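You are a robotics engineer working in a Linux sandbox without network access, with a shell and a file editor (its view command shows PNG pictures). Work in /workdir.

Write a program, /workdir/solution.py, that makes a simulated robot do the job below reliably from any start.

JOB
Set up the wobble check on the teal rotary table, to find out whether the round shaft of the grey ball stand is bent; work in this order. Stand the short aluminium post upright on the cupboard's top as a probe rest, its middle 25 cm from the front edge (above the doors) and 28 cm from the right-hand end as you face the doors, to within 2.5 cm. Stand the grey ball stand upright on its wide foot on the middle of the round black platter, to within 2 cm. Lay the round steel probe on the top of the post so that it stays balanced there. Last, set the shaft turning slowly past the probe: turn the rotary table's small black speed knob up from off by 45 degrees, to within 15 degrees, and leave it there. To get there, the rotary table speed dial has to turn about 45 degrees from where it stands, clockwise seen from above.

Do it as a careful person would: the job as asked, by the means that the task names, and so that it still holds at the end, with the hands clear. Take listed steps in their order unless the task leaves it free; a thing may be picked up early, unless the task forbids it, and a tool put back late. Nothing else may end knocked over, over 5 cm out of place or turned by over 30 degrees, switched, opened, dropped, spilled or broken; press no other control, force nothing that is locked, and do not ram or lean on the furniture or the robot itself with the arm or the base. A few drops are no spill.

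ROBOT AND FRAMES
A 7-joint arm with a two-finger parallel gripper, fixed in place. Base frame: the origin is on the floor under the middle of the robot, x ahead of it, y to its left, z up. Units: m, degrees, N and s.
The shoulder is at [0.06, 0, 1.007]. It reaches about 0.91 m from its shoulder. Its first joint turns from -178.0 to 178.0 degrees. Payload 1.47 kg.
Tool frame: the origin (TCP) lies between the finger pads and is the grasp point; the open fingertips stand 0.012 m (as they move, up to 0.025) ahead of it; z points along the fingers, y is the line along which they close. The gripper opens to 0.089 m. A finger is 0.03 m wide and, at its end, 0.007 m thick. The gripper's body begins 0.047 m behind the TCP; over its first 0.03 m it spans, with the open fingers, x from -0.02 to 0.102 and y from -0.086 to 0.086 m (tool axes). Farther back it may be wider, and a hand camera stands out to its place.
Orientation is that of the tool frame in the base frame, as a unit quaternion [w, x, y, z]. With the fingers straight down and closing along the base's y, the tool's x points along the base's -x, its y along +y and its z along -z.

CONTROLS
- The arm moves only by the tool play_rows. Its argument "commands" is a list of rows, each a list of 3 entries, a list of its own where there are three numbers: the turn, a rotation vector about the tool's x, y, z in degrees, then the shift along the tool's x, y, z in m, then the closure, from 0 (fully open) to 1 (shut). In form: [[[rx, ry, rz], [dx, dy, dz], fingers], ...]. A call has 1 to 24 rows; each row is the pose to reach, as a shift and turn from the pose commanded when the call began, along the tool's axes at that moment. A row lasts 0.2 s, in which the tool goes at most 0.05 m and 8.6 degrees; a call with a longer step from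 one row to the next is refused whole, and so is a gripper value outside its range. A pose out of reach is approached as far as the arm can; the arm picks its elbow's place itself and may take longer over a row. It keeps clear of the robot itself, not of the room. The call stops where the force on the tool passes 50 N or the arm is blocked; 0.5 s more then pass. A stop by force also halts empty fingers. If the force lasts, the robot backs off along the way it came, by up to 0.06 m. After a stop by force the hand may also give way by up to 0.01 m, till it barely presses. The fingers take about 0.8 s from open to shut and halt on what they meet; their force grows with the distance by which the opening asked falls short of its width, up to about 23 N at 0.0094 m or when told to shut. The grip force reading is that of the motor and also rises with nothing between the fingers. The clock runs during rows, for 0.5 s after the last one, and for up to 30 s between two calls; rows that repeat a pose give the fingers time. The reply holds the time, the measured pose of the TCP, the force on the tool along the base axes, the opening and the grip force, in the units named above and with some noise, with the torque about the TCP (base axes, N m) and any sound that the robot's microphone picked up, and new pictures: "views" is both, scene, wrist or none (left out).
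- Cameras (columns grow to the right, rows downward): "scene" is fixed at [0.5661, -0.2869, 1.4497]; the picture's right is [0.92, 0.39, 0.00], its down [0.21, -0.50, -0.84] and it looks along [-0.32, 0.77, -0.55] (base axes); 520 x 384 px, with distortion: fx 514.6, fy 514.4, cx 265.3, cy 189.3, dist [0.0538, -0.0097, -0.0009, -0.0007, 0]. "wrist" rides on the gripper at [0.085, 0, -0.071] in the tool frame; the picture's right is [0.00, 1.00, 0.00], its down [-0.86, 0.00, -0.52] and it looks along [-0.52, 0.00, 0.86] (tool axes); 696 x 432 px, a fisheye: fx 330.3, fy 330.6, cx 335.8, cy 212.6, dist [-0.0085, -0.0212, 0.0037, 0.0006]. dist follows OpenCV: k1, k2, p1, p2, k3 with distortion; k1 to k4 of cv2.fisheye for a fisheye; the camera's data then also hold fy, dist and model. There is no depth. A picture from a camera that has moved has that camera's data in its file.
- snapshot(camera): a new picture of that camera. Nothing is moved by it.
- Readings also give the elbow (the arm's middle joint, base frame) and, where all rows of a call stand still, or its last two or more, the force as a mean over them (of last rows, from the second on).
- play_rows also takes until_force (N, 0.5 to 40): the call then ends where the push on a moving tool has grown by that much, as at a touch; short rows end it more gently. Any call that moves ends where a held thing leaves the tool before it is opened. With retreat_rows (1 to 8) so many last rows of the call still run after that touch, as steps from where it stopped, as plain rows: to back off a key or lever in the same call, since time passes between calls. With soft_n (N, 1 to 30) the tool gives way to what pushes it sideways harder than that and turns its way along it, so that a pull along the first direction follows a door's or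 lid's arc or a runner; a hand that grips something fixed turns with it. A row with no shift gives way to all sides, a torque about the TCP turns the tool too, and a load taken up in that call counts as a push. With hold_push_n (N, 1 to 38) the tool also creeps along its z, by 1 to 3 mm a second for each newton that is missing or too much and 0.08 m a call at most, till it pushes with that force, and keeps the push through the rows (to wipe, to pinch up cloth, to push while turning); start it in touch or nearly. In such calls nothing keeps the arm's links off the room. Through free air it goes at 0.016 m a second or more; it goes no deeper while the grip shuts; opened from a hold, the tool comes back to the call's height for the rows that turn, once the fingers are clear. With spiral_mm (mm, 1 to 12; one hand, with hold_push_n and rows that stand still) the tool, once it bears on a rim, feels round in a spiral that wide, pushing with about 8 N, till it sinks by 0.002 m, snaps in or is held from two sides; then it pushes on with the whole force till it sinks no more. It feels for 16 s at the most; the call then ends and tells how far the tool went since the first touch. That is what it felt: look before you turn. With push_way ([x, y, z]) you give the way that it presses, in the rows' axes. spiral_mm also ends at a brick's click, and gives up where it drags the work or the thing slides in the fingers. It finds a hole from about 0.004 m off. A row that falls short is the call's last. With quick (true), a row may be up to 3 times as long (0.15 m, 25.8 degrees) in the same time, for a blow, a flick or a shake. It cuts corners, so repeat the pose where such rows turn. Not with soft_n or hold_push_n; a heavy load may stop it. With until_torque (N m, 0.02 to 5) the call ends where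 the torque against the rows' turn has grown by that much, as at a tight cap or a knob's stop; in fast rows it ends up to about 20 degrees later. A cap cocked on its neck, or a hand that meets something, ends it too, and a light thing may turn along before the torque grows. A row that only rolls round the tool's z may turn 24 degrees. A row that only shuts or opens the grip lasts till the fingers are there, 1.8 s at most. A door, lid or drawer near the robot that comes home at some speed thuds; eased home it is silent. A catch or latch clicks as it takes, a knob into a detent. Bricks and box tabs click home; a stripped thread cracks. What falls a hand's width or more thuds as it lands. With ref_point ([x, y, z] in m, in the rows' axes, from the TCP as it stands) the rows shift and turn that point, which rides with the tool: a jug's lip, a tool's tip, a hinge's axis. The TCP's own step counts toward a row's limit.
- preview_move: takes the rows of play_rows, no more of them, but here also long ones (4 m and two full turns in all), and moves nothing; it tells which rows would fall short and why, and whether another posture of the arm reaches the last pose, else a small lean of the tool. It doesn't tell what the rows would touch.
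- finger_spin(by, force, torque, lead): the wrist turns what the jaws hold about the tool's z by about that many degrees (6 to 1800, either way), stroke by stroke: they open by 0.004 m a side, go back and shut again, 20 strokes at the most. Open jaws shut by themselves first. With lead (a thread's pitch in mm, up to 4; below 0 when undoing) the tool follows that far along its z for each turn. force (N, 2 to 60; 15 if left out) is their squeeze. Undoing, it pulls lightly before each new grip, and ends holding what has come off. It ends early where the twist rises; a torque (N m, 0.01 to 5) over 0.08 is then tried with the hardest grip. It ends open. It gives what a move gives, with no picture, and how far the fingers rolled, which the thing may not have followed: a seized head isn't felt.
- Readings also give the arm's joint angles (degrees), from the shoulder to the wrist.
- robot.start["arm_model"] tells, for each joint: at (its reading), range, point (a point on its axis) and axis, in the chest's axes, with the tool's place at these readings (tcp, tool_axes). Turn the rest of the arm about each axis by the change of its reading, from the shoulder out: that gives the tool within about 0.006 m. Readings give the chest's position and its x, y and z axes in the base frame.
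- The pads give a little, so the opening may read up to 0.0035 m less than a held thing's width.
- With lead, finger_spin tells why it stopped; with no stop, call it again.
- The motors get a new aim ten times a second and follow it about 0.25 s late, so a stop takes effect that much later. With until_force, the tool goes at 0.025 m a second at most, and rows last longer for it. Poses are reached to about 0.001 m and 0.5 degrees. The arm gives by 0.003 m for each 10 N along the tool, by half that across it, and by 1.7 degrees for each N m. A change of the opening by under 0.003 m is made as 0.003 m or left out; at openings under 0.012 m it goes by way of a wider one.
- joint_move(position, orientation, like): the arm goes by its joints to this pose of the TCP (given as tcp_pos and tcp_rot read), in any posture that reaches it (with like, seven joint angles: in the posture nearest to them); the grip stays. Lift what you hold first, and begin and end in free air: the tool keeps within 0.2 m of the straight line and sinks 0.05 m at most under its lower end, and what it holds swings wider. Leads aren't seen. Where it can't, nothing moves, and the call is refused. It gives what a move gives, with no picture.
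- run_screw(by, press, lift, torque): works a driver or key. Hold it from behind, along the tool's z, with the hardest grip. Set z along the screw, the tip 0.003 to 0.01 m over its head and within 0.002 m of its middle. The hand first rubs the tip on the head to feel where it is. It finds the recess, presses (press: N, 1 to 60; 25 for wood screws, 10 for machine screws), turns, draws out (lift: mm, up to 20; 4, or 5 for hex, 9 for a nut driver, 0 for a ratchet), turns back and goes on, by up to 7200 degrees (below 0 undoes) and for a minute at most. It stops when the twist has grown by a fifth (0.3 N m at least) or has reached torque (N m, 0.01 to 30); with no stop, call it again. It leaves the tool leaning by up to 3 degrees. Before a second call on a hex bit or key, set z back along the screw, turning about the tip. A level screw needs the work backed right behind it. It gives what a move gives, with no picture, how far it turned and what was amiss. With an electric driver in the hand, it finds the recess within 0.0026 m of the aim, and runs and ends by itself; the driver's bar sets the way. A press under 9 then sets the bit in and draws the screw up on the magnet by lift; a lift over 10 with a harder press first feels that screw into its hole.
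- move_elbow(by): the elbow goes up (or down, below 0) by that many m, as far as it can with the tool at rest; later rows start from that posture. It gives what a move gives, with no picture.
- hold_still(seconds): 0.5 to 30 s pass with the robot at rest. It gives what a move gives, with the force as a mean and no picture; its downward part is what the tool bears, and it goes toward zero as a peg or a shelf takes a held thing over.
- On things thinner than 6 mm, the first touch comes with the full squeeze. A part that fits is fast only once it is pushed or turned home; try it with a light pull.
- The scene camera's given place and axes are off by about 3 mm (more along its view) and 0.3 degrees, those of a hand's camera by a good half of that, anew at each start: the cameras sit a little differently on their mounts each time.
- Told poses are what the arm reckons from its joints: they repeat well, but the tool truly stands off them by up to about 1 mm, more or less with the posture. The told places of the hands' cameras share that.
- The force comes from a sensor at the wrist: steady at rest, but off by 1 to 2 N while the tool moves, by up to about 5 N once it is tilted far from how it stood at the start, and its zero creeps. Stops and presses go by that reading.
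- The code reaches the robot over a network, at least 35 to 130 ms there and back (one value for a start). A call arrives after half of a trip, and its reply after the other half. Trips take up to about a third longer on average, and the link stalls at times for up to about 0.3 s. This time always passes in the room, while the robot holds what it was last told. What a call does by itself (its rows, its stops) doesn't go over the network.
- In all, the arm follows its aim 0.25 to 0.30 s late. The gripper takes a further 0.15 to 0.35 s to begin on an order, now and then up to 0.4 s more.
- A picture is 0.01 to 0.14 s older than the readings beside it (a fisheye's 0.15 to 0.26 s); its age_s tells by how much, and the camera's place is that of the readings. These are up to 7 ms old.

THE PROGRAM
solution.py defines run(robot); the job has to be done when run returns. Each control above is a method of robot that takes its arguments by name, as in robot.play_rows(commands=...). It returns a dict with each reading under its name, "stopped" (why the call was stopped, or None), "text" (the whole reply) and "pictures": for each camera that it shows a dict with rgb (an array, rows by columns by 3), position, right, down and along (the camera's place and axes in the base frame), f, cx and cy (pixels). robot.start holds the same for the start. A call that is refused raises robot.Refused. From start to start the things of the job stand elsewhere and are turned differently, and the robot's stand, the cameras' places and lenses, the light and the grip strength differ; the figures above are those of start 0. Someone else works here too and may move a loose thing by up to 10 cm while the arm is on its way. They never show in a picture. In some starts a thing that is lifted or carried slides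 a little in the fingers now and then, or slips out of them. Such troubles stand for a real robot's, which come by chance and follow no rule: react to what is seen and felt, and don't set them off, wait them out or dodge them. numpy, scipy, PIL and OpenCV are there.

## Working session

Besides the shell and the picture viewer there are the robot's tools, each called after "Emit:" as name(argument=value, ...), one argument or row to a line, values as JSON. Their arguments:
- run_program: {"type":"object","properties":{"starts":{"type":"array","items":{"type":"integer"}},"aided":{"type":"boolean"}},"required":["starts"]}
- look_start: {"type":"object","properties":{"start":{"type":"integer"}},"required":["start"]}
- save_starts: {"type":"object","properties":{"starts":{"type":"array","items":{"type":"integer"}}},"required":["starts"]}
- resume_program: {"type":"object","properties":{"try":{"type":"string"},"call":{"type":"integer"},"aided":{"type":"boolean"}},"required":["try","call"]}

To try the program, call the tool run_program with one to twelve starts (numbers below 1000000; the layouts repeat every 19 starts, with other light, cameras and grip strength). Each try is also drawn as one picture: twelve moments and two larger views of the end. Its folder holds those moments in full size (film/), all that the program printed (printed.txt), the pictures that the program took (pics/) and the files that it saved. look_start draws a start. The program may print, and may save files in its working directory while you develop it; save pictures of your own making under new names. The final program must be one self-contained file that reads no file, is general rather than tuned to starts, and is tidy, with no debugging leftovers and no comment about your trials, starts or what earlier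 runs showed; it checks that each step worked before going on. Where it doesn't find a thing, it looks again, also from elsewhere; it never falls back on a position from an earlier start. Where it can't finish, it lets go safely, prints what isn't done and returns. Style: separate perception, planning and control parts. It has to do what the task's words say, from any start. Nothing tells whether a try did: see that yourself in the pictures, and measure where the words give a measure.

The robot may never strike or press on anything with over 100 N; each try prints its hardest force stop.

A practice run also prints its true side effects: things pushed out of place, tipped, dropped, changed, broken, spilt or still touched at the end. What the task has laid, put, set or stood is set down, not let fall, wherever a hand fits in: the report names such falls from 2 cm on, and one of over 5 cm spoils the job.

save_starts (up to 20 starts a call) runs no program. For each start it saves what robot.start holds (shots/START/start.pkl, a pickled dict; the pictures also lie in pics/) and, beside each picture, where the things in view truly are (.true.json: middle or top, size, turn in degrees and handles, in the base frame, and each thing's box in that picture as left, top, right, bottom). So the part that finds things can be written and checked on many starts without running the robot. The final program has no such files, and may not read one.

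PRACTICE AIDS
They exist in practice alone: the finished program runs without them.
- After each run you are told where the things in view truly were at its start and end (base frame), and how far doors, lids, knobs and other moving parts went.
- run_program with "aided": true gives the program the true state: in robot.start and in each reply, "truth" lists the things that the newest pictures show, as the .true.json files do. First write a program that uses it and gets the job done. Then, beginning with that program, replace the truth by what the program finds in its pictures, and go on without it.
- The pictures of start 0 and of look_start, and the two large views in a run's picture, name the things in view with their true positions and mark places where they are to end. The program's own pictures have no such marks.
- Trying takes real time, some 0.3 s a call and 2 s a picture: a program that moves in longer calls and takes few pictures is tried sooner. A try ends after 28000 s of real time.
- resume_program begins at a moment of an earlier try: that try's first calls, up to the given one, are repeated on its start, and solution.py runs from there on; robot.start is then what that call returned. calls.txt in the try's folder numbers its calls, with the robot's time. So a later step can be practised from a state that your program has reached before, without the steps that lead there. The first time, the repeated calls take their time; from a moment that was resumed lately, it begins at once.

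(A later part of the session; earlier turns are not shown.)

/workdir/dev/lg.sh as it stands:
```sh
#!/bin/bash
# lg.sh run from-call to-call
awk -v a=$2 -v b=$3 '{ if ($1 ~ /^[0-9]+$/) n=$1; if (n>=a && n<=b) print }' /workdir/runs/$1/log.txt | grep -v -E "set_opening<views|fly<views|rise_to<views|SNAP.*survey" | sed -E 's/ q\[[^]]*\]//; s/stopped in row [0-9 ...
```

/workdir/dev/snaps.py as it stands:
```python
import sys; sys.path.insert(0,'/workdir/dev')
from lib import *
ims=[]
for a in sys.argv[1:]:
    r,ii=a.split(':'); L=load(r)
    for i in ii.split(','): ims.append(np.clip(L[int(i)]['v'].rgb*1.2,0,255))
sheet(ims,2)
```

Emit:
run_program(
  starts=[23,25,26,27,29,31,35,37],
  aided=true,
)

```text
start 23: the program ran to its end; ended at 482 s after 251 calls; force stops 0; side effects: peg was dropped, not set down; picture: runs/012_start23/film.png
truly, at the start (base frame, m): short aluminium post middle [0.527, 0.255, 0.924], turned -138.0 degrees; side cupboard top top [0.506, 0.72, 0.82], turned -90.0 degrees; grey ball stand middle [0.456, 0.362, 0.851], turned -107.0 degrees; platter top top [0.525, 0.22, 0.884], turned 180.0 degrees; steel probe middle [0.358, 0.389, 0.828], turned 44.0 degrees; short post top top [0.527, 0.255, 0.964], turned -150.0 degrees; rotary table speed dial middle [0.4, 0.22, 0.887], turned to 0.0 degrees (shut 0.0, open 180.0); battery charger middle [0.42, 0.54, 0.833], turned 180.0 degrees; rotary table platter middle [0.525, 0.22, 0.88], turned to -0.0 degrees (shut 0.0, open 360.0); rotary table middle [0.48, 0.22, 0.847], turned 180.0 degrees
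truly, at the end (base frame, m): short aluminium post middle [0.528, 0.349, 0.86], turned -90.0 degrees; side cupboard top top [0.506, 0.72, 0.82], turned -90.0 degrees; grey ball stand middle [0.481, 0.359, 0.851], turned -126.0 degrees; platter top top [0.525, 0.22, 0.884], turned -178.0 degrees; steel probe middle [0.358, 0.389, 0.828], turned 44.0 degrees; short post top top [0.528, 0.349, 0.9], turned -102.0 degrees; rotary table speed dial middle [0.4, 0.22, 0.887], turned to 0.0 degrees (shut 0.0, open 180.0); rotary table platter middle [0.525, 0.22, 0.88], turned to 2.0 degrees (shut 0.0, open 360.0); rotary table middle [0.48, 0.22, 0.847], turned 180.0 degrees; rotary table plug middle [0.738, 0.36, 0.95], turned -90.0 degrees; rotary table cord middle [0.681, 0.304, 0.845]; charger plug middle [0.738, 0.5, 0.95], turned -90.0 degrees; right charger spring contact middle [0.396, 0.512, 0.844], slid to -0.0 (shut 0.0, open 0.003); battery charger middle [0.42, 0.54, 0.833], turned 180.0 degrees; charger cord middle [0.624, 0.53, 0.84]; left charger spring contact middle [0.397, 0.568, 0.844], slid to -0.0 (shut 0.0, open 0.003)
truly, parts that move: rotary table speed dial turns from 0 (shut) to 180 (open) degrees: 0 at the start, 0 to 0 on the way, 0 at the end; rotary table platter turns from 0 (shut) to 360 (open) degrees: -0 at the start, -1.9 to 2 on the way, 2 at the end; left charger spring contact slides from 0 (shut) to 3 (open) mm: -0 at the start, -0 to -0 on the way, -0 at the end; right charger spring contact slides from 0 (shut) to 3 (open) mm: -0 at the start, -0 to -0 on the way, -0 at the end
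FORCED post 0.4; FORCED ball stand 0.25; ball stand is not where it was see; ball stand is not where it was see; ball stand is not where it was see; ball stand is not where it was see; ball stand is not to be seen.; ball stand is not where it was see; ball stand is not where it was see; ball stand is not where it was see; ball stand is not to be seen.; ball stand is not where it was see; ball stand is not where it wa 2 slips

start 25: the program ran to its end; ended at 1190 s after 487 calls; force stops 0; side effects: short post tipped; short post was dropped, not set down; picture: runs/012_start25/film.png
truly, at the start (base frame, m): short aluminium post middle [0.513, 0.244, 0.924], turned -17.0 degrees; side cupboard top top [0.506, 0.72, 0.82], turned -90.0 degrees; grey ball stand middle [0.479, 0.436, 0.851], turned -13.0 degrees; platter top top [0.525, 0.22, 0.884], turned 180.0 degrees; steel probe middle [0.352, 0.413, 0.828], turned -4.0 degrees; short post top top [0.513, 0.244, 0.964], turned -29.0 degrees; rotary table speed dial middle [0.4, 0.22, 0.887], turned to 0.0 degrees (shut 0.0, open 180.0); battery charger middle [0.42, 0.54, 0.833], turned 180.0 degrees; rotary table middle [0.48, 0.22, 0.847], turned 180.0 degrees
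truly, at the end (base frame, m): short aluminium post middle [0.586, 0.374, 0.84], turned 32.0 degrees; side cupboard top top [0.506, 0.72, 0.82], turned -90.0 degrees; grey ball stand middle [0.479, 0.436, 0.851], turned -13.0 degrees; platter top top [0.525, 0.22, 0.884], turned -179.0 degrees; steel probe middle [0.352, 0.413, 0.828], turned -4.0 degrees; short post top top [0.589, 0.414, 0.84], turned -5.0 degrees; rotary table speed dial middle [0.4, 0.22, 0.887], turned to 0.0 degrees (shut 0.0, open 180.0); rotary table platter middle [0.525, 0.22, 0.88], turned to 0.9 degrees (shut 0.0, open 360.0); rotary table middle [0.48, 0.22, 0.847], turned 180.0 degrees; rotary table plug middle [0.738, 0.36, 0.95], turned -90.0 degrees; rotary table cord middle [0.681, 0.304, 0.845]; charger plug middle [0.738, 0.5, 0.95], turned -90.0 degrees; battery charger middle [0.42, 0.541, 0.833], turned -180.0 degrees; charger cord middle [0.624, 0.531, 0.84]; left charger spring contact middle [0.397, 0.569, 0.844], slid to -0.0 (shut 0.0, open 0.003); white rechargeable battery middle [0.37, 0.672, 0.831], turned 180.0 degrees
truly, parts that move: rotary table speed dial turns from 0 (shut) to 180 (open) degrees: 0 at the start, 0 to 0 on the way, 0 at the end; rotary table platter turns from 0 (shut) to 360 (open) degrees: -0 at the start, -1.4 to 0.9 on the way, 0.9 at the end; left charger spring contact slides from 0 (shut) to 3 (open) mm: -0 at the start, -0 to -0 on the way, -0 at the end; right charger spring contact slides from 0 (shut) to 3 (open) mm: -0 at the start, -0 to -0 on the way, -0 at the end
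FORCED post 0.66; fingers met something on their way; fingers met something on their way; fingers met something on their way; fingers met something on their way; fingers met something on their way; fingers met something on their way; fingers met something on their way; fingers met something on their way; fingers met something on their way; fingers met something on their way; fingers met something on their way; finger 1 slips

start 26: the program ran to its end; ended at 546 s after 266 calls; force stops 0; side effects: none; picture: runs/012_start26/film.png
truly, at the start (base frame, m): short aluminium post middle [0.579, 0.227, 0.924], turned 111.0 degrees; side cupboard top top [0.506, 0.72, 0.82], turned -90.0 degrees; grey ball stand middle [0.494, 0.42, 0.851], turned -73.0 degrees; platter top top [0.525, 0.22, 0.884], turned 180.0 degrees; steel probe middle [0.4, 0.401, 0.828], turned -76.0 degrees; short post top top [0.579, 0.227, 0.964], turned 99.0 degrees; rotary table speed dial middle [0.4, 0.22, 0.887], turned to 0.0 degrees (shut 0.0, open 180.0); rotary table platter middle [0.525, 0.22, 0.88], turned to -0.0 degrees (shut 0.0, open 360.0); rotary table middle [0.48, 0.22, 0.847], turned 180.0 degrees
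truly, at the end (base frame, m): short aluminium post middle [0.526, 0.35, 0.86], turned 87.0 degrees; side cupboard top top [0.506, 0.72, 0.82], turned -90.0 degrees; grey ball stand middle [0.501, 0.32, 0.905], turned -91.0 degrees; platter top top [0.525, 0.22, 0.884], turned -174.0 degrees; steel probe middle [0.4, 0.401, 0.828], turned -76.0 degrees; short post top top [0.526, 0.35, 0.9], turned 75.0 degrees; rotary table speed dial middle [0.4, 0.22, 0.887], turned to 0.0 degrees (shut 0.0, open 180.0); rotary table platter middle [0.525, 0.22, 0.88], turned to 6.3 degrees (shut 0.0, open 360.0); rotary table middle [0.48, 0.22, 0.847], turned 180.0 degrees; rotary table plug middle [0.738, 0.36, 0.95], turned -90.0 degrees; rotary table cord middle [0.681, 0.304, 0.845]; charger plug middle [0.738, 0.5, 0.95], turned -90.0 degrees; right charger spring contact middle [0.396, 0.512, 0.844], slid to -0.0 (shut 0.0, open 0.003); battery charger middle [0.42, 0.54, 0.833], turned 180.0 degrees; charger cord middle [0.624, 0.53, 0.84]; left charger spring contact middle [0.397, 0.568, 0.844], slid to -0.0 (shut 0.0, open 0.003)
truly, parts that move: rotary table speed dial turns from 0 (shut) to 180 (open) degrees: 0 at the start, 0 to 0 on the way, 0 at the end; rotary table platter turns from 0 (shut) to 360 (open) degrees: -0 at the start, -0.2 to 6.3 on the way, 6.3 at the end; right charger spring contact slides from 0 (shut) to 3 (open) mm: -0 at the start, -0 to -0 on the way, -0 at the end; left charger spring contact slides from 0 (shut) to 3 (open) mm: -0 at the start, -0 to -0 on the way, -0 at the end
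FORCED post 0.38; FORCED ball stand 0.59; ball stand is not where it was see; ball stand is not to be seen.; ball stand is not where it was see; ball stand is not to be seen.; ball stand is not where it was see; ball stand is not to be seen.; ball stand is not where it was see; ball stand is not to be seen.; ball stand is not where it was see; ball stand is not to be seen.; ball stand is not where it was see; ball st 2 slips

start 27: the program ran to its end; ended at 367 s after 191 calls; force stops 0; side effects: short post was dropped, not set down; picture: runs/012_start27/film.png
truly, at the start (base frame, m): short aluminium post middle [0.497, 0.219, 0.924], turned -72.0 degrees; side cupboard top top [0.506, 0.72, 0.82], turned -90.0 degrees; grey ball stand middle [0.457, 0.398, 0.851], turned -79.0 degrees; platter top top [0.525, 0.22, 0.884], turned 180.0 degrees; steel probe middle [0.392, 0.39, 0.828], turned 101.0 degrees; short post top top [0.497, 0.219, 0.964], turned -84.0 degrees; rotary table speed dial middle [0.4, 0.22, 0.887], turned to 0.0 degrees (shut 0.0, open 180.0); rotary table platter middle [0.525, 0.22, 0.88], turned to 0.0 degrees (shut 0.0, open 360.0); rotary table middle [0.48, 0.22, 0.847], turned 180.0 degrees; battery charger middle [0.42, 0.54, 0.833], turned 180.0 degrees
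truly, at the end (base frame, m): short aluminium post middle [0.528, 0.349, 0.86], turned 180.0 degrees; side cupboard top top [0.506, 0.72, 0.82], turned -90.0 degrees; grey ball stand middle [0.526, 0.221, 0.915], turned 128.0 degrees; platter top top [0.525, 0.22, 0.884], turned 179.0 degrees; steel probe middle [0.528, 0.347, 0.908], turned 90.0 degrees; short post top top [0.528, 0.349, 0.9], turned 168.0 degrees; rotary table speed dial middle [0.4, 0.22, 0.887], turned to 45.0 degrees (shut 0.0, open 180.0); rotary table platter middle [0.525, 0.22, 0.88], turned to -1.5 degrees (shut 0.0, open 360.0); rotary table middle [0.48, 0.22, 0.847], turned 180.0 degrees; rotary table plug middle [0.738, 0.36, 0.95], turned -90.0 degrees; rotary table cord middle [0.681, 0.304, 0.845]; charger plug middle [0.738, 0.5, 0.95], turned -90.0 degrees; right charger spring contact middle [0.396, 0.512, 0.844], slid to -0.0 (shut 0.0, open 0.003); battery charger middle [0.42, 0.54, 0.833], turned 180.0 degrees; charger cord middle [0.624, 0.53, 0.84]; left charger spring contact middle [0.397, 0.568, 0.844], slid to -0.0 (shut 0.0, open 0.003)
truly, parts that move: rotary table speed dial turns from 0 (shut) to 180 (open) degrees: 0 at the start, 0 to 45 on the way, 45 at the end; rotary table platter turns from 0 (shut) to 360 (open) degrees: 0 at the start, -1.7 to 0 on the way, -1.5 at the end; left charger spring contact slides from 0 (shut) to 3 (open) mm: -0 at the start, -0 to -0 on the way, -0 at the end; right charger spring contact slides from 0 (shut) to 3 (open) mm: -0 at the start, -0 to -0 on the way, -0 at the end
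FORCED post 0.73; fingers met something on their way; fingers met something on their way; FORCED ball stand 0.56; FORCED probe 0.66; probe is not where it was seen.; The wobble check is set up.; real 315; 3 slips

start 29: the program ran to its end; ended at 336 s after 171 calls; force stops 0; side effects: none; picture: runs/012_start29/film.png
truly, at the start (base frame, m): short aluminium post middle [0.519, 0.277, 0.924], turned 84.0 degrees; side cupboard top top [0.506, 0.72, 0.82], turned -90.0 degrees; grey ball stand middle [0.462, 0.382, 0.851], turned -148.0 degrees; platter top top [0.525, 0.22, 0.884], turned 180.0 degrees; steel probe middle [0.384, 0.402, 0.828], turned -86.0 degrees; short post top top [0.519, 0.277, 0.964], turned 72.0 degrees; rotary table speed dial middle [0.4, 0.22, 0.887], turned to 0.0 degrees (shut 0.0, open 180.0); battery charger middle [0.42, 0.54, 0.833], turned 180.0 degrees; rotary table platter middle [0.525, 0.22, 0.88], turned to -0.0 degrees (shut 0.0, open 360.0); rotary table middle [0.48, 0.22, 0.847], turned 180.0 degrees
truly, at the end (base frame, m): short aluminium post middle [0.531, 0.351, 0.86], turned -62.0 degrees; side cupboard top top [0.506, 0.72, 0.82], turned -90.0 degrees; grey ball stand middle [0.525, 0.221, 0.915], turned 177.0 degrees; platter top top [0.525, 0.22, 0.884], turned 177.0 degrees; steel probe middle [0.529, 0.349, 0.908], turned -75.0 degrees; short post top top [0.531, 0.351, 0.9], turned -74.0 degrees; rotary table speed dial middle [0.4, 0.22, 0.887], turned to 45.2 degrees (shut 0.0, open 180.0); rotary table platter middle [0.525, 0.22, 0.88], turned to -3.1 degrees (shut 0.0, open 360.0); rotary table middle [0.48, 0.22, 0.847], turned 180.0 degrees; rotary table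 plug middle [0.738, 0.36, 0.95], turned -90.0 degrees; rotary table cord middle [0.681, 0.304, 0.845]; charger plug middle [0.738, 0.5, 0.95], turned -90.0 degrees; right charger spring contact middle [0.396, 0.512, 0.844], slid to -0.0 (shut 0.0, open 0.003); battery charger middle [0.42, 0.54, 0.833], turned 180.0 degrees; charger cord middle [0.624, 0.53, 0.84]; left charger spring contact middle [0.397, 0.568, 0.844], slid to -0.0 (shut 0.0, open 0.003)
truly, parts that move: rotary table speed dial turns from 0 (shut) to 180 (open) degrees: 0 at the start, 0 to 45.5 on the way, 45.2 at the end; rotary table platter turns from 0 (shut) to 360 (open) degrees: -0 at the start, -3.1 to -0 on the way, -3.1 at the end; left charger spring contact slides from 0 (shut) to 3 (open) mm: -0 at the start, -0 to -0 on the way, -0 at the end; right charger spring contact slides from 0 (shut) to 3 (open) mm: -0 at the start, -0 to -0 on the way, -0 at the end; right side cupboard door turns from 0 (shut) to 108 (open) degrees: 0 at the start, 0 to 0 on the way, 0 at the end
FORCED post 0.7; FORCED ball stand 0.31; FORCED probe 0.77; The wobble check is set up.; real 304; 3 slips

start 31: the program ran to its end; ended at 608 s after 267 calls; force stops 0; side effects: none; picture: runs/012_start31/film.png
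truly, at the start (base frame, m): short aluminium post middle [0.522, 0.246, 0.924], turned 132.0 degrees; side cupboard top top [0.506, 0.72, 0.82], turned -90.0 degrees; grey ball stand middle [0.482, 0.429, 0.851], turned -77.0 degrees; platter top top [0.525, 0.22, 0.884], turned 180.0 degrees; steel probe middle [0.368, 0.394, 0.828], turned 13.0 degrees; short post top top [0.522, 0.246, 0.964], turned 120.0 degrees; rotary table speed dial middle [0.4, 0.22, 0.887], turned to 0.0 degrees (shut 0.0, open 180.0)
truly, at the end (base frame, m): short aluminium post middle [0.528, 0.349, 0.86], turned -1.0 degrees; side cupboard top top [0.506, 0.72, 0.82], turned -90.0 degrees; grey ball stand middle [0.529, 0.22, 0.915], turned 82.0 degrees; steel probe middle [0.528, 0.351, 0.908], turned 90.0 degrees; short post top top [0.528, 0.349, 0.9], turned -13.0 degrees; rotary table speed dial middle [0.4, 0.22, 0.887], turned to 45.7 degrees (shut 0.0, open 180.0); rotary table platter middle [0.525, 0.22, 0.88], turned to -5.0 degrees (shut 0.0, open 360.0); rotary table middle [0.48, 0.22, 0.847], turned 180.0 degrees; rotary table plug middle [0.738, 0.36, 0.95], turned -90.0 degrees; rotary table cord middle [0.681, 0.304, 0.845]; charger plug middle [0.738, 0.5, 0.95], turned -90.0 degrees; right charger spring contact middle [0.396, 0.512, 0.844], slid to -0.0 (shut 0.0, open 0.003); battery charger middle [0.42, 0.54, 0.833], turned -180.0 degrees; charger cord middle [0.624, 0.53, 0.84]; left charger spring contact middle [0.396, 0.568, 0.844], slid to -0.0 (shut 0.0, open 0.003)
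truly, parts that move: rotary table speed dial turns from 0 (shut) to 180 (open) degrees: 0 at the start, 0 to 45.8 on the way, 45.7 at the end; rotary table platter turns from 0 (shut) to 360 (open) degrees: -0 at the start, -5.1 to -0 on the way, -5 at the end; left charger spring contact slides from 0 (shut) to 3 (open) mm: -0 at the start, -0 to -0 on the way, -0 at the end; right charger spring contact slides from 0 (shut) to 3 (open) mm: -0 at the start, -0 to -0 on the way, -0 at the end
FORCED post 0.75; post is not where it was seen.; fingers met something on their way; post is not where it was seen.; FORCED ball stand 0.38; arm did not get where it should.; FORCED probe 0.94; The wobble check is set up.; real 517; 3 slips

start 35: the program ran to its end; ended at 571 s after 303 calls; force stops 0; side effects: none; picture: runs/012_start35/film.png
truly, at the start (base frame, m): short aluminium post middle [0.575, 0.282, 0.924], turned 73.0 degrees; side cupboard top top [0.202, 0.584, 0.82], turned -45.0 degrees; grey ball stand middle [0.396, 0.365, 0.851], turned 121.0 degrees; platter top top [0.569, 0.244, 0.884], turned -135.0 degrees; steel probe middle [0.344, 0.271, 0.828], turned -131.0 degrees; short post top top [0.575, 0.282, 0.964], turned 61.0 degrees; rotary table speed dial middle [0.481, 0.156, 0.887], turned to 0.0 degrees (shut 0.0, open 180.0); rotary table platter middle [0.569, 0.244, 0.88], turned to -0.0 degrees (shut 0.0, open 360.0); rotary table middle [0.537, 0.212, 0.847], turned -135.0 degrees; rotary table plug middle [0.621, 0.494, 0.95], turned -45.0 degrees; right charger spring contact middle [0.272, 0.359, 0.844], slid to -0.0 (shut 0.0, open 0.003); rotary table cord middle [0.619, 0.414, 0.845]; battery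 charger middle [0.269, 0.396, 0.833], turned -135.0 degrees; charger plug middle [0.522, 0.593, 0.95], turned -45.0 degrees; left charger spring contact middle [0.232, 0.399, 0.844], slid to -0.0 (shut 0.0, open 0.003)
truly, at the end (base frame, m): short aluminium post middle [0.477, 0.339, 0.86], turned 43.0 degrees; side cupboard top top [0.202, 0.584, 0.82], turned -45.0 degrees; grey ball stand middle [0.569, 0.236, 0.915], turned -5.0 degrees; platter top top [0.569, 0.244, 0.884], turned -134.0 degrees; steel probe middle [0.479, 0.34, 0.908], turned -45.0 degrees; short post top top [0.477, 0.339, 0.9], turned 31.0 degrees; rotary table speed dial middle [0.481, 0.156, 0.887], turned to 46.1 degrees (shut 0.0, open 180.0); rotary table platter middle [0.569, 0.244, 0.88], turned to 0.9 degrees (shut 0.0, open 360.0); rotary table middle [0.537, 0.212, 0.847], turned -135.0 degrees; rotary table plug middle [0.621, 0.494, 0.95], turned -45.0 degrees; rotary table cord middle [0.619, 0.414, 0.845]; charger plug middle [0.522, 0.593, 0.95], turned -45.0 degrees; right charger spring contact middle [0.272, 0.359, 0.844], slid to -0.0 (shut 0.0, open 0.003); battery charger middle [0.269, 0.396, 0.833], turned -135.0 degrees; charger cord middle [0.419, 0.533, 0.84]; left charger spring contact middle [0.232, 0.399, 0.844], slid to -0.0 (shut 0.0, open 0.003)
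truly, parts that move: rotary table speed dial turns from 0 (shut) to 180 (open) degrees: 0 at the start, 0 to 46.1 on the way, 46.1 at the end; rotary table platter turns from 0 (shut) to 360 (open) degrees: -0 at the start, -0 to 1 on the way, 0.9 at the end; right charger spring contact slides from 0 (shut) to 3 (open) mm: -0 at the start, -0 to -0 on the way, -0 at the end; left charger spring contact slides from 0 (shut) to 3 (open) mm: -0 at the start, -0 to -0 on the way, -0 at the end; right side cupboard door turns from 0 (shut) to 108 (open) degrees: 0 at the start, 0 to 0 on the way, 0 at the end
FORCED post 0.4; FORCED ball stand 0.44; ball stand is not where it was see; ball stand is not where it was see; probe is not where it was seen.; ball stand is not to be seen.; ball stand is not where it was see; ball stand is not where it was see; ball stand is not to be seen.; fingers met something on their way; FORCED probe 0.77; The wobble check is set up.; real 511; 3 slips

start 37: the program ran to its end; ended at 472 s after 196 calls; force stops 0; side effects: peg tipped; peg was dropped, not set down; picture: runs/012_start37/film.png
truly, at the start (base frame, m): short aluminium post middle [0.531, 0.31, 0.924], turned 171.0 degrees; side cupboard top top [0.506, 0.77, 0.82], turned -90.0 degrees; grey ball stand middle [0.464, 0.418, 0.851], turned -74.0 degrees; platter top top [0.525, 0.27, 0.884], turned 180.0 degrees; steel probe middle [0.35, 0.45, 0.828], turned -90.0 degrees; short post top top [0.531, 0.31, 0.964], turned 159.0 degrees; rotary table speed dial middle [0.4, 0.27, 0.887], turned to 0.0 degrees (shut 0.0, open 180.0); rotary table platter middle [0.525, 0.27, 0.88], turned to -0.0 degrees (shut 0.0, open 360.0); rotary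 table middle [0.48, 0.27, 0.847], turned 180.0 degrees; battery charger middle [0.42, 0.59, 0.833], turned -180.0 degrees
truly, at the end (base frame, m): short aluminium post middle [0.526, 0.402, 0.86], turned 45.0 degrees; side cupboard top top [0.506, 0.77, 0.82], turned -90.0 degrees; grey ball stand middle [0.404, 0.386, 0.839], turned -63.0 degrees; platter top top [0.525, 0.27, 0.884], turned -178.0 degrees; steel probe middle [0.342, 0.478, 0.828], turned -90.0 degrees; short post top top [0.526, 0.402, 0.9], turned 33.0 degrees; rotary table speed dial middle [0.4, 0.27, 0.887], turned to 0.0 degrees (shut 0.0, open 180.0); rotary table platter middle [0.525, 0.27, 0.88], turned to 2.1 degrees (shut 0.0, open 360.0); rotary table middle [0.48, 0.27, 0.847], turned 180.0 degrees; rotary table plug middle [0.738, 0.41, 0.95], turned -90.0 degrees; rotary table cord middle [0.681, 0.354, 0.845]; charger plug middle [0.738, 0.55, 0.95], turned -90.0 degrees; battery charger middle [0.42, 0.59, 0.833], turned -180.0 degrees; charger cord middle [0.623, 0.58, 0.84]; left charger spring contact middle [0.396, 0.618, 0.844], slid to -0.0 (shut 0.0, open 0.003)
truly, parts that move: rotary table speed dial turns from 0 (shut) to 180 (open) degrees: 0 at the start, 0 to 0 on the way, 0 at the end; rotary table platter turns from 0 (shut) to 360 (open) degrees: -0 at the start, -0 to 2.1 on the way, 2.1 at the end; right charger spring contact slides from 0 (shut) to 3 (open) mm: -0 at the start, -0 to -0 on the way, -0 at the end; left charger spring contact slides from 0 (shut) to 3 (open) mm: -0 at the start, -0 to -0 on the way, -0 at the end; right side cupboard door turns from 0 (shut) to 108 (open) degrees: 0 at the start, 0 to 0 on the way, 0 at the end
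FORCED post 0.46; FORCED ball stand 0.49; Trouble: there is no room to move ; Trouble: there is no room to move ; Trouble: there is no room to move ; Trouble: there is no room to move ; Trouble: there is no room to move ; Trouble: there is no room to move ; Trouble: there is no room to move ; Trouble: there is no room to move ; Trouble: there is no room to move ; Trouble: there is no room to move ; Trouble: there is  2 slips
```

```bash
cd /workdir; dev/lg.sh 012_start27 16 80 170 | grep -v -E "refit (ball|probe)|preview every|release" | sed -E 's/ S\[.*//' | head -60
```

```text
16 rise_to<_drop_carry<put p[0.4985,0.2188,0.9763] a[108.0,-0.0,0.0] F[0.5,-0.1,-1.5] w0.04   
FORCED post 0.73
17 _drop_carry<put p[0.528,0.3497,0.977] a[90.0,-0.0,-0.0] F[0.5,0.0,0.2] w0.0436   
Trouble: the post slipped out of the fingers.
20 rise_to<let_go p[0.5278,0.349,1.07] a[90.0,-0.0,-0.0] F[0.5,-0.3,-0.5] w0.0576   
      search post 7s [0.519,0.369,0.841] ax[-0.09,1.0,0.0] 0.61 | [0.546,0.372,0.841] ax[-0.11,0.99,0.0] 0.34 | [0.518,0.383,0.841] ax[-0.12,0.99,0.0] 0.33
27 move<take p[0.5212,0.3586,0.9603] a[95.0,40.0,0.0] F[0.2,-0.1,0.1] w0.0696   
28 SNAP 8 view<look<take  P[0.519,0.369,0.84]/-119/90
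      refit post [0.519,0.369,0.841] ax[-0.11,0.99,0.0] 0.84
29 move<take p[0.52,0.3596,0.8977] a[96.0,40.0,-0.0] F[0.4,-0.3,0.5] w0.0696   
30 SNAP 9 view<look<take  P[0.519,0.369,0.84]/-119/90
      refit post [0.52,0.37,0.841] ax[-0.11,0.99,0.0] 0.66
31 feel_down<take p[0.5193,0.3601,0.8626] a[96.0,40.0,-0.0] F[0.2,-0.2,0.3] w0.0696   
32 feel_down<take p[0.5211,0.3588,0.8566] a[96.0,40.0,-0.0] F[-0.2,0.0,1.4] w0.0696 STOP touch
33 feel_down<take p[0.5201,0.3584,0.8564] a[96.0,40.0,0.0] F[0.0,0.2,1.0] w0.0696 STOP touch
Trouble: the fingers met something on their way to the post.
34 rise_to<let_go p[0.5197,0.3575,1.0708] a[96.0,40.0,-0.0] F[0.2,0.0,-0.1] w0.0696   
      refit post [0.52,0.369,0.841] ax[-0.09,1.0,0.0] 0.60
40 preview would fall short: row 4 (row 4: the arm is stretched; short by 0.011 m and 0.0 degrees; another posture of the arm reaches the last pose)
42 move<take p[0.5211,0.3598,0.9628] a[96.0,40.0,0.0] F[0.3,-0.2,0.7] w0.0536   
43 SNAP 12 view<look<take  P[0.519,0.369,0.84]/-119/90
      refit post [0.522,0.369,0.841] ax[-0.09,1.0,0.0] 0.84
44 move<take p[0.5222,0.3597,0.8995] a[95.0,40.0,0.0] F[0.3,0.0,0.2] w0.0536   
45 SNAP 13 view<look<take  P[0.519,0.369,0.84]/-119/90
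      refit post [0.519,0.369,0.841] ax[-0.11,0.99,0.0] 0.66
46 feel_down<take p[0.5229,0.3597,0.8636] a[95.0,40.0,0.0] F[0.4,0.2,0.2] w0.0536   
47 feel_down<take p[0.5233,0.3597,0.8565] a[95.0,40.0,-0.0] F[0.1,0.0,1.2] w0.0536 STOP touch
48 feel_down<take p[0.5231,0.3595,0.856] a[95.0,39.0,-0.0] F[0.4,0.0,0.8] w0.0536 STOP touch
Trouble: the fingers met something on their way to the post.
49 rise_to<let_go p[0.5229,0.3561,1.0701] a[95.0,40.0,-0.0] F[0.2,0.1,0.1] w0.0536   
      refit post [0.52,0.369,0.841] ax[-0.09,1.0,0.0] 0.60
      search post 6s [0.52,0.369,0.841] ax[-0.09,1.0,0.0] 0.60 | [0.519,0.384,0.841] ax[-0.09,1.0,0.0] 0.35 | [0.547,0.372,0.841] ax[-0.09,1.0,0.0] 0.33
55 preview would fall short: row 4 (row 4: the arm is stretched; short by 0.019 m and 0.0 degrees; another posture of the arm reaches the last pose)
56 preview would fall short: row 4 (row 4: the arm is stretched; short by 0.023 m and 0.0 degrees; another posture of the arm reaches the last pose)
57 preview would fall short: row 4 (row 4: the arm is stretched; short by 0.023 m and 0.0 degrees; another posture of the arm reaches the last pose)
58 preview would fall short: row 4, 5 (row 4: the arm is stretched; short by 0.037 m and 0.0 degrees; another posture of the arm reaches the last pose)
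60 move<take p[0.5148,0.404,0.9645] a[95.0,-30.0,-0.0] F[0.4,-0.2,-0.1] w0.0484   
61 SNAP 16 view<look<take  P[0.519,0.369,0.84]/-119/90
      refit post [0.519,0.371,0.841] ax[-0.1,0.99,0.0] 0.72
62 move<take p[0.5174,0.4087,0.9017] a[95.0,-30.0,0.0] F[0.5,-0.5,0.1] w0.0484   
63 SNAP 17 view<look<take  P[0.519,0.369,0.84]/-119/90
      refit post [0.52,0.371,0.841] ax[-0.09,1.0,0.0] 0.68
64 feel_down<take p[0.5163,0.4081,0.8657] a[96.0,-30.0,0.0] F[0.5,-0.2,-0.3] w0.0484   
65 feel_down<take p[0.5157,0.4083,0.8474] a[96.0,-30.0,0.0] F[0.0,-0.3,0.5] w0.0484 STOP touch
66 feel_down<take p[0.5157,0.4084,0.8474] a[96.0,-30.0,0.0] F[0.0,-0.3,0.6] w0.0484 STOP touch
67 move<take p[0.5159,0.4072,0.8543] a[96.0,-30.0,0.0] F[0.4,0.0,-0.3] w0.0484   
68 set_opening<close_on<take p[0.5158,0.4074,0.8544] a[96.0,-30.0,0.0] F[0.2,0.1,-0.1] w0.04   
69 rise_to<carry<_drop_carry<put p[0.5154,0.4065,0.9589] a[96.0,-30.0,0.0] F[0.8,-0.2,-1.5] w0.04   
70 move<carry<_drop_carry<put p[0.5132,0.3484,0.9596] a[-0.0,60.0,0.0] F[0.4,0.1,-1.5] w0.04   
71 feel_down<carry<_drop_carry<put p[0.5126,0.3503,0.9363] a[-0.0,60.0,0.0] F[0.5,-0.1,-2.4] w0.04   
72 feel_down<carry<_drop_carry<put p[0.5125,0.3502,0.9021] a[-0.0,60.0,-0.0] F[0.4,-0.2,-1.8] w0.04   
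73 feel_down<carry<_drop_carry<put p[0.513,0.349,0.8981] a[-0.0,60.0,0.0] F[0.3,0.3,-0.1] w0.04 STOP touch
74 feel_down<carry<_drop_carry<put p[0.5129,0.3489,0.8981] a[-0.0,60.0,0.0] F[0.4,0.2,0.4] w0.04 STOP touch
77 rise_to<carry<_drop_carry<put p[0.5125,0.349,0.968] a[0.0,60.0,-0.0] F[0.2,-0.1,-0.7] w0.0544   
```

```bash
cd /workdir; dev/lg.sh 012_start25 18 50 170 | grep -v -E "refit (ball|probe)|preview every|release" | sed -E 's/ S\[.*//' | head -24; for s in 23 26 35 37; do echo == $s; grep -A22 "FORCED ball" runs/012_start$s/log.txt | grep -E "SNAP|search|refit ball" | head -6 | cut -c1-220; done
```

```text
20 rise_to<let_go p[0.5262,0.3496,1.0705] a[90.0,-0.0,0.0] F[0.2,0.0,0.2] w0.0577   
      search post 10s [0.482,0.514,0.859] ax[0.0,0.0,1.0] 0.32 | [0.611,0.372,0.839] ax[0.08,1.0,0.0] 0.32 | [0.399,0.594,0.839] ax[0.08,1.0,0.0] 0.27
      search post 17s [0.394,0.136,0.839] ax[1.0,0.0,0.0] 0.41 | [0.35,0.195,0.894] ax[0.01,1.0,0.0] 0.41 | [0.35,0.247,0.894] ax[0.0,1.0,0.0] 0.39
      search post 5s [0.586,0.375,0.839] ax[0.05,1.0,0.0] 0.65 | [0.405,0.536,0.839] ax[-0.05,1.0,0.0] 0.57 | [0.39,0.135,0.839] ax[1.0,-0.03,0.0] 0.45
36 move<take p[0.585,0.3664,0.9598] a[87.0,40.0,0.0] F[-0.1,1.0,-0.3] w0.0697   
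37 SNAP 12 view<look<take  P[0.586,0.374,0.84]/32/90
      refit post [0.586,0.375,0.839] ax[0.1,1.0,0.0] 0.86
38 move<take p[0.5849,0.3642,0.8958] a[84.0,40.0,-0.0] F[0.5,0.6,-0.6] w0.0697   
39 SNAP 13 view<look<take  P[0.586,0.374,0.84]/32/90
      refit post [0.585,0.375,0.839] ax[0.13,0.99,0.0] 0.69
40 feel_down<take p[0.5849,0.3646,0.8593] a[84.0,40.0,-0.0] F[0.1,0.9,-0.3] w0.0697   
41 feel_down<take p[0.5848,0.3646,0.8573] a[84.0,40.0,-0.0] F[0.0,0.7,0.4] w0.0697 STOP touch
42 feel_down<take p[0.5848,0.3643,0.8571] a[84.0,40.0,-0.0] F[0.1,0.8,0.8] w0.0697 STOP touch
Trouble: the fingers met something on their way to the post.
43 rise_to<let_go p[0.5859,0.3649,1.0713] a[84.0,40.0,-0.0] F[0.0,1.2,-0.6] w0.0697   
      refit post [0.587,0.374,0.839] ax[0.12,0.99,0.0] 0.28
      search post 15s [0.481,0.518,0.859] ax[0.0,0.0,1.0] 0.33 | [0.61,0.372,0.839] ax[0.08,1.0,0.0] 0.31 | [0.587,0.374,0.839] ax[0.11,0.99,0.0] 0.27
== 23
62 SNAP 14 view<views_from<survey  P[0.528,0.349,0.86]/-90/0 S[0.481,0.359,0.851]/-126/0 R[0.358,0.389,0.828]/44/0
64 SNAP 15 view<views_from<survey  P[0.528,0.349,0.86]/-90/0 S[0.481,0.359,0.851]/-126/0 R[0.358,0.389,0.828]/44/0
      search ball stand 4s [0.482,0.36,0.851] ax[0.0,0.0,1.0] 0.84 | [0.482,0.36,0.851] ax[0.0,0.0,1.0] 0.84 | [0.482,0.36,0.851] ax[0.0,0.0,1.0] 0.84
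67 SNAP 16 view<look<take<bring  P[0.528,0.349,0.86]/-90/0 S[0.481,0.359,0.851]/-126/0 R[0.358,0.389,0.828]/44/0
      refit ball stand [0.48,0.357,0.851] ax[0.0,0.0,1.0] 0.45
71 SNAP 17 view<views_from<survey  P[0.528,0.349,0.86]/-90/0 S[0.481,0.359,0.851]/-126/0 R[0.358,0.389,0.828]/44/0
== 26
62 SNAP 14 view<views_from<survey  P[0.526,0.35,0.86]/87/0 S[0.501,0.32,0.905]/-91/33 R[0.4,0.401,0.828]/-76/0
64 SNAP 15 view<views_from<survey  P[0.526,0.35,0.86]/87/0 S[0.501,0.32,0.905]/-91/33 R[0.4,0.401,0.828]/-76/0
      search ball stand 4s [0.504,0.309,0.906] ax[0.0,0.0,1.0] 0.63 | [0.504,0.309,0.906] ax[0.0,0.0,1.0] 0.63 | [0.504,0.309,0.906] ax[0.0,0.0,1.0] 0.63
68 SNAP 16 view<look<take<bring  P[0.526,0.35,0.86]/87/0 S[0.501,0.32,0.905]/-91/33 R[0.4,0.401,0.828]/-76/0
      refit ball stand [0.502,0.318,0.903] ax[0.34,-0.91,-0.23] 0.61
== 35
62 SNAP 14 view<views_from<survey  P[0.477,0.338,0.86]/46/0 S[0.429,0.283,0.839]/141/103 R[0.344,0.271,0.828]/-131/0
64 SNAP 15 view<views_from<survey  P[0.477,0.338,0.86]/46/0 S[0.429,0.283,0.839]/141/103 R[0.344,0.271,0.828]/-131/0
      search ball stand 1s [0.429,0.283,0.838] ax[-0.67,-0.71,-0.23] 0.75 | [0.433,0.287,0.838] ax[0.67,0.71,-0.23] 0.58 | [0.436,0.291,0.85] ax[0.0,0.0,1.0] 0.49
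69 SNAP 16 view<look<take<bring  P[0.477,0.338,0.86]/46/0 S[0.429,0.283,0.839]/141/103 R[0.344,0.271,0.828]/-131/0
      refit ball stand [0.437,0.275,0.838] ax[-0.66,-0.71,-0.23] 0.49
== 37
88 SNAP 18 view<views_from<survey  P[0.526,0.402,0.86]/45/0 S[0.404,0.386,0.839]/-63/103 R[0.35,0.45,0.828]/-90/0
90 SNAP 19 view<views_from<survey  P[0.526,0.402,0.86]/45/0 S[0.404,0.386,0.839]/-63/103 R[0.35,0.45,0.828]/-90/0
      search ball stand 3s [0.405,0.386,0.838] ax[0.65,-0.73,-0.23] 0.81 | [0.405,0.387,0.838] ax[0.63,-0.74,-0.23] 0.81 | [0.397,0.395,0.85] ax[0.0,0.0,1.0] 0.55
93 SNAP 20 view<look<take<bring  P[0.526,0.402,0.86]/45/0 S[0.404,0.386,0.839]/-63/103 R[0.35,0.45,0.828]/-90/0
95 SNAP 21 view<look<take<bring  P[0.526,0.402,0.86]/45/0 S[0.404,0.386,0.839]/-63/103 R[0.35,0.45,0.828]/-90/0
```

```bash
cd /workdir; dev/lg.sh 012_start27 75 140 190 | grep -E "SNAP|FORCED|Trouble|close_on|release|refit post" | head -24; grep -E "SNAP" runs/012_start27/log.txt | sed -n '19,21p' | cut -c1-150;  python3 dev/snaps.py 012_start23:16 012_start26:16 012_start35:16 012_start25:7
```

```text
75 set_opening<release<carry<_drop_carry p[0.513,0.3489,0.8982] a[-0.0,60.0,0.0] F[0.4,0.0,-0.6] w0.0464   
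76 set_opening<release<carry<_drop_carry p[0.513,0.3489,0.8982] a[-0.0,60.0,0.0] F[0.3,0.1,-0.4] w0.0544   
      refit post [0.529,0.349,0.861] ax[0.0,0.0,1.0] 0.77
86 SNAP 20 view<look<take  P[0.528,0.348,0.86]/180/0 S[0.457,0.398,0.851]/-79/0 R[0.392,0.39,0.828]/101/0
88 SNAP 21 view<look<take  P[0.528,0.348,0.86]/180/0 S[0.457,0.398,0.851]/-79/0 R[0.392,0.39,0.828]/101/0
90 set_opening<close_on<take p[0.4595,0.3979,0.8685] a[110.0,0.0,0.0] F[0.3,0.0,-0.2] w0.0252   
FORCED ball stand 0.56
Trouble: the ball stand slipped out of the fingers.
93 set_opening<release<let_go p[0.5154,0.247,0.9953] a[97.0,0.0,-0.0] F[0.2,-0.3,-0.4] w0.034   
94 set_opening<release<let_go p[0.5154,0.247,0.9953] a[97.0,0.0,-0.0] F[0.3,0.0,-0.3] w0.042   
      refit post [0.529,0.348,0.861] ax[0.0,0.0,1.0] 0.77
103 SNAP 24 view<look<take  P[0.528,0.349,0.86]/180/0 S[0.454,0.354,0.851]/144/0 R[0.392,0.39,0.828]/101/0
105 SNAP 25 view<look<take  P[0.528,0.349,0.86]/180/0 S[0.454,0.354,0.851]/144/0 R[0.392,0.39,0.828]/101/0
107 set_opening<close_on<take p[0.4558,0.3538,0.8681] a[130.0,-5.0,-0.0] F[0.2,-0.4,-0.5] w0.0256   
114 set_opening<release<carry<_drop_carry p[0.5266,0.2196,0.934] a[115.0,-5.0,-0.0] F[0.2,-0.4,-0.5] w0.0312   
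115 set_opening<release<carry<_drop_carry p[0.5266,0.2196,0.934] a[115.0,-5.0,-0.0] F[0.1,-0.3,-0.5] w0.0392   
      refit post [0.529,0.348,0.861] ax[0.0,0.0,1.0] 0.77
125 SNAP 28 view<look<take  P[0.528,0.349,0.86]/180/0 S[0.526,0.221,0.915]/128/0 R[0.392,0.39,0.828]/101/0
127 SNAP 29 view<look<take  P[0.528,0.349,0.86]/180/0 S[0.526,0.221,0.915]/128/0 R[0.392,0.39,0.828]/101/0
131 set_opening<close_on<take p[0.3939,0.3937,0.8475] a[101.0,-0.0,-0.0] F[0.5,-0.4,-0.7] w0.0156   
FORCED probe 0.66
Trouble: the probe slipped out of the fingers.
134 set_opening<release<let_go p[0.529,0.3484,0.9401] a[90.0,0.0,0.0] F[0.2,-0.5,-0.7] w0.026   
135 set_opening<release<let_go p[0.529,0.3484,0.9401] a[90.0,0.0,0.0] F[0.3,-0.6,-0.7] w0.034   
81 SNAP 18 view<views_from<survey  P[0.528,0.348,0.86]/180/0 S[0.457,0.398,0.851]/-79/0 R[0.392,0.39,0.828]/101/0
83 SNAP 19 view<views_from<survey  P[0.528,0.348,0.86]/180/0 S[0.457,0.398,0.851]/-79/0 R[0.392,0.39,0.828]/101/0
86 SNAP 20 view<look<take<bring  P[0.528,0.348,0.86]/180/0 S[0.457,0.398,0.851]/-79/0 R[0.392,0.39,0.828]/101/0
```

View /workdir/dev/a.png

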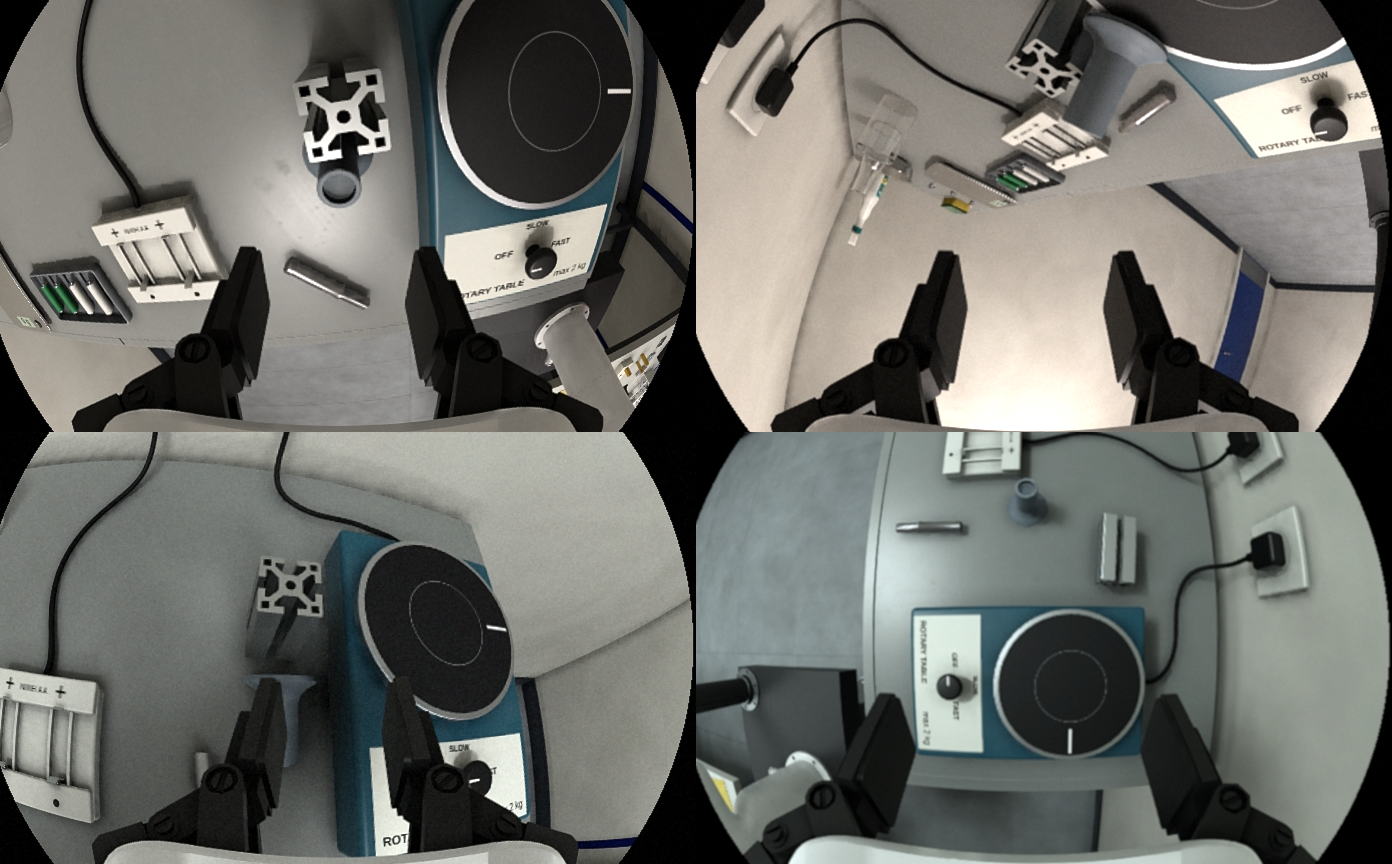

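```bash
cd /workdir; for s in 012_start29 012_start31 012_start35 012_start23 012_start26 012_start37 009_start19 009_start28; do echo == $s; awk '/FORCED post/{f=1} /FORCED ball/{f=0} f' runs/$s/log.txt | grep -E "_drop_carry<put<bring t.*w0.04[3-9]|SNAP.*survey|close_on|Trouble: the [fa]" | grep -v "release\|rise_to" | sed -E 's/ S\[.*//; s/ q\[.*//; s/^[0-9]+ //; s/SNAP [0-9]+ view<views_from<survey//; s/ F\[.*//; s/<bring t[0-9.]+//; s/set_opening<//' | uniq | tr '\n' ';' | cut -c1-520; echo; done
```

```text
== 012_start29
_drop_carry<put p[0.528,0.3509,0.9758] a[90.0,0.0,0.0];  P[0.525,0.413,0.84]/116/90;close_on<take p[0.5291,0.4238,0.8464] a[70.0,0.0,0.0];  P[0.61,0.399,0.84]/-30/90;close_on<take p[0.603,0.4043,0.8472] a[-30.0,60.0,-0.0];  P[0.527,0.352,0.86]/-60/0;close_on<take p[0.4618,0.3838,0.8686] a[130.0,0.0,-0.0];

== 012_start31
_drop_carry<put p[0.5267,0.3527,0.9743] a[90.0,-0.0,-0.0];  P[0.589,0.419,0.84]/3/90;Trouble: the fingers met something on their way to the post.;  P[0.589,0.419,0.84]/3/90;close_on<take p[0.5882,0.4309,0.8491] a[92.0,15.0,-0.0];  P[0.338,0.46,0.84]/90/90;close_on<take p[0.3144,0.4625,0.8485] a[180.0,-40.0,-0.0];  P[0.527,0.349,0.86]/0/0;close_on<take p[0.48,0.4307,0.8668] a[120.0,0.0,-0.0];

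== 012_start35
_drop_carry<put p[0.4885,0.3301,0.9755] a[-41.0,0.0,0.0];  P[0.541,0.301,0.924]/64/0;close_on<take p[0.5418,0.3008,0.9329] a[-26.0,-0.0,0.0];  P[0.477,0.337,0.86]/45/0;close_on<take p[0.3971,0.3652,0.8673] a[130.0,0.0,-0.0];

== 012_start23
_drop_carry<put p[0.5268,0.3371,0.9755] a[84.0,-0.0,0.0];  P[0.533,0.359,0.84]/-66/90;close_on<take p[0.5235,0.3945,0.8539] a[105.0,-30.0,-0.0];  P[0.527,0.349,0.86]/-90/0;close_on<take p[0.4418,0.4302,0.8678] a[10.0,0.0,-0.0];

== 012_start26
_drop_carry<put p[0.5377,0.3242,0.9759] a[94.0,-0.0,0.0];  P[0.551,0.28,0.924]/110/0;close_on<take p[0.5499,0.2816,0.9349] a[110.0,-0.0,0.0];  P[0.526,0.349,0.86]/90/0;close_on<take p[0.4935,0.4223,0.8679] a[120.0,-0.0,0.0];

== 012_start37
_drop_carry<put p[0.5267,0.4016,0.9761] a[105.0,0.0,0.0];  P[0.506,0.413,0.84]/-180/90;close_on<take p[0.5071,0.3843,0.8581] a[90.0,5.0,0.0];  P[0.517,0.481,0.84]/-120/90;close_on<take p[0.4976,0.4931,0.8515] a[-31.0,45.0,0.0];  P[0.526,0.402,0.86]/45/0;close_on<take p[0.4547,0.4206,0.8677] a[130.0,0.0,-0.0];

== 009_start19
_drop_carry<put p[0.5255,0.4007,0.977] a[105.0,0.0,-0.0];  P[0.511,0.413,0.84]/93/90;close_on<take p[0.5119,0.4021,0.8501] a[100.0,20.0,0.0];  P[0.393,0.481,0.84]/153/90;close_on<take p[0.384,0.4798,0.8495] a[1.0,50.0,0.0];  P[0.525,0.401,0.86]/-45/0;close_on<take p[0.4542,0.4194,0.8676] a[135.0,-0.0,0.0];

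== 009_start28
_drop_carry<put p[0.5263,0.2865,0.9765] a[85.0,-0.0,-0.0];  P[0.519,0.23,0.924]/-12/0;close_on<take p[0.519,0.231,0.9348] a[77.0,-0.0,-0.0];  P[0.526,0.299,0.86]/0/0;close_on<take p[0.4448,0.3288,0.8686] a[120.0,0.0,0.0];
```

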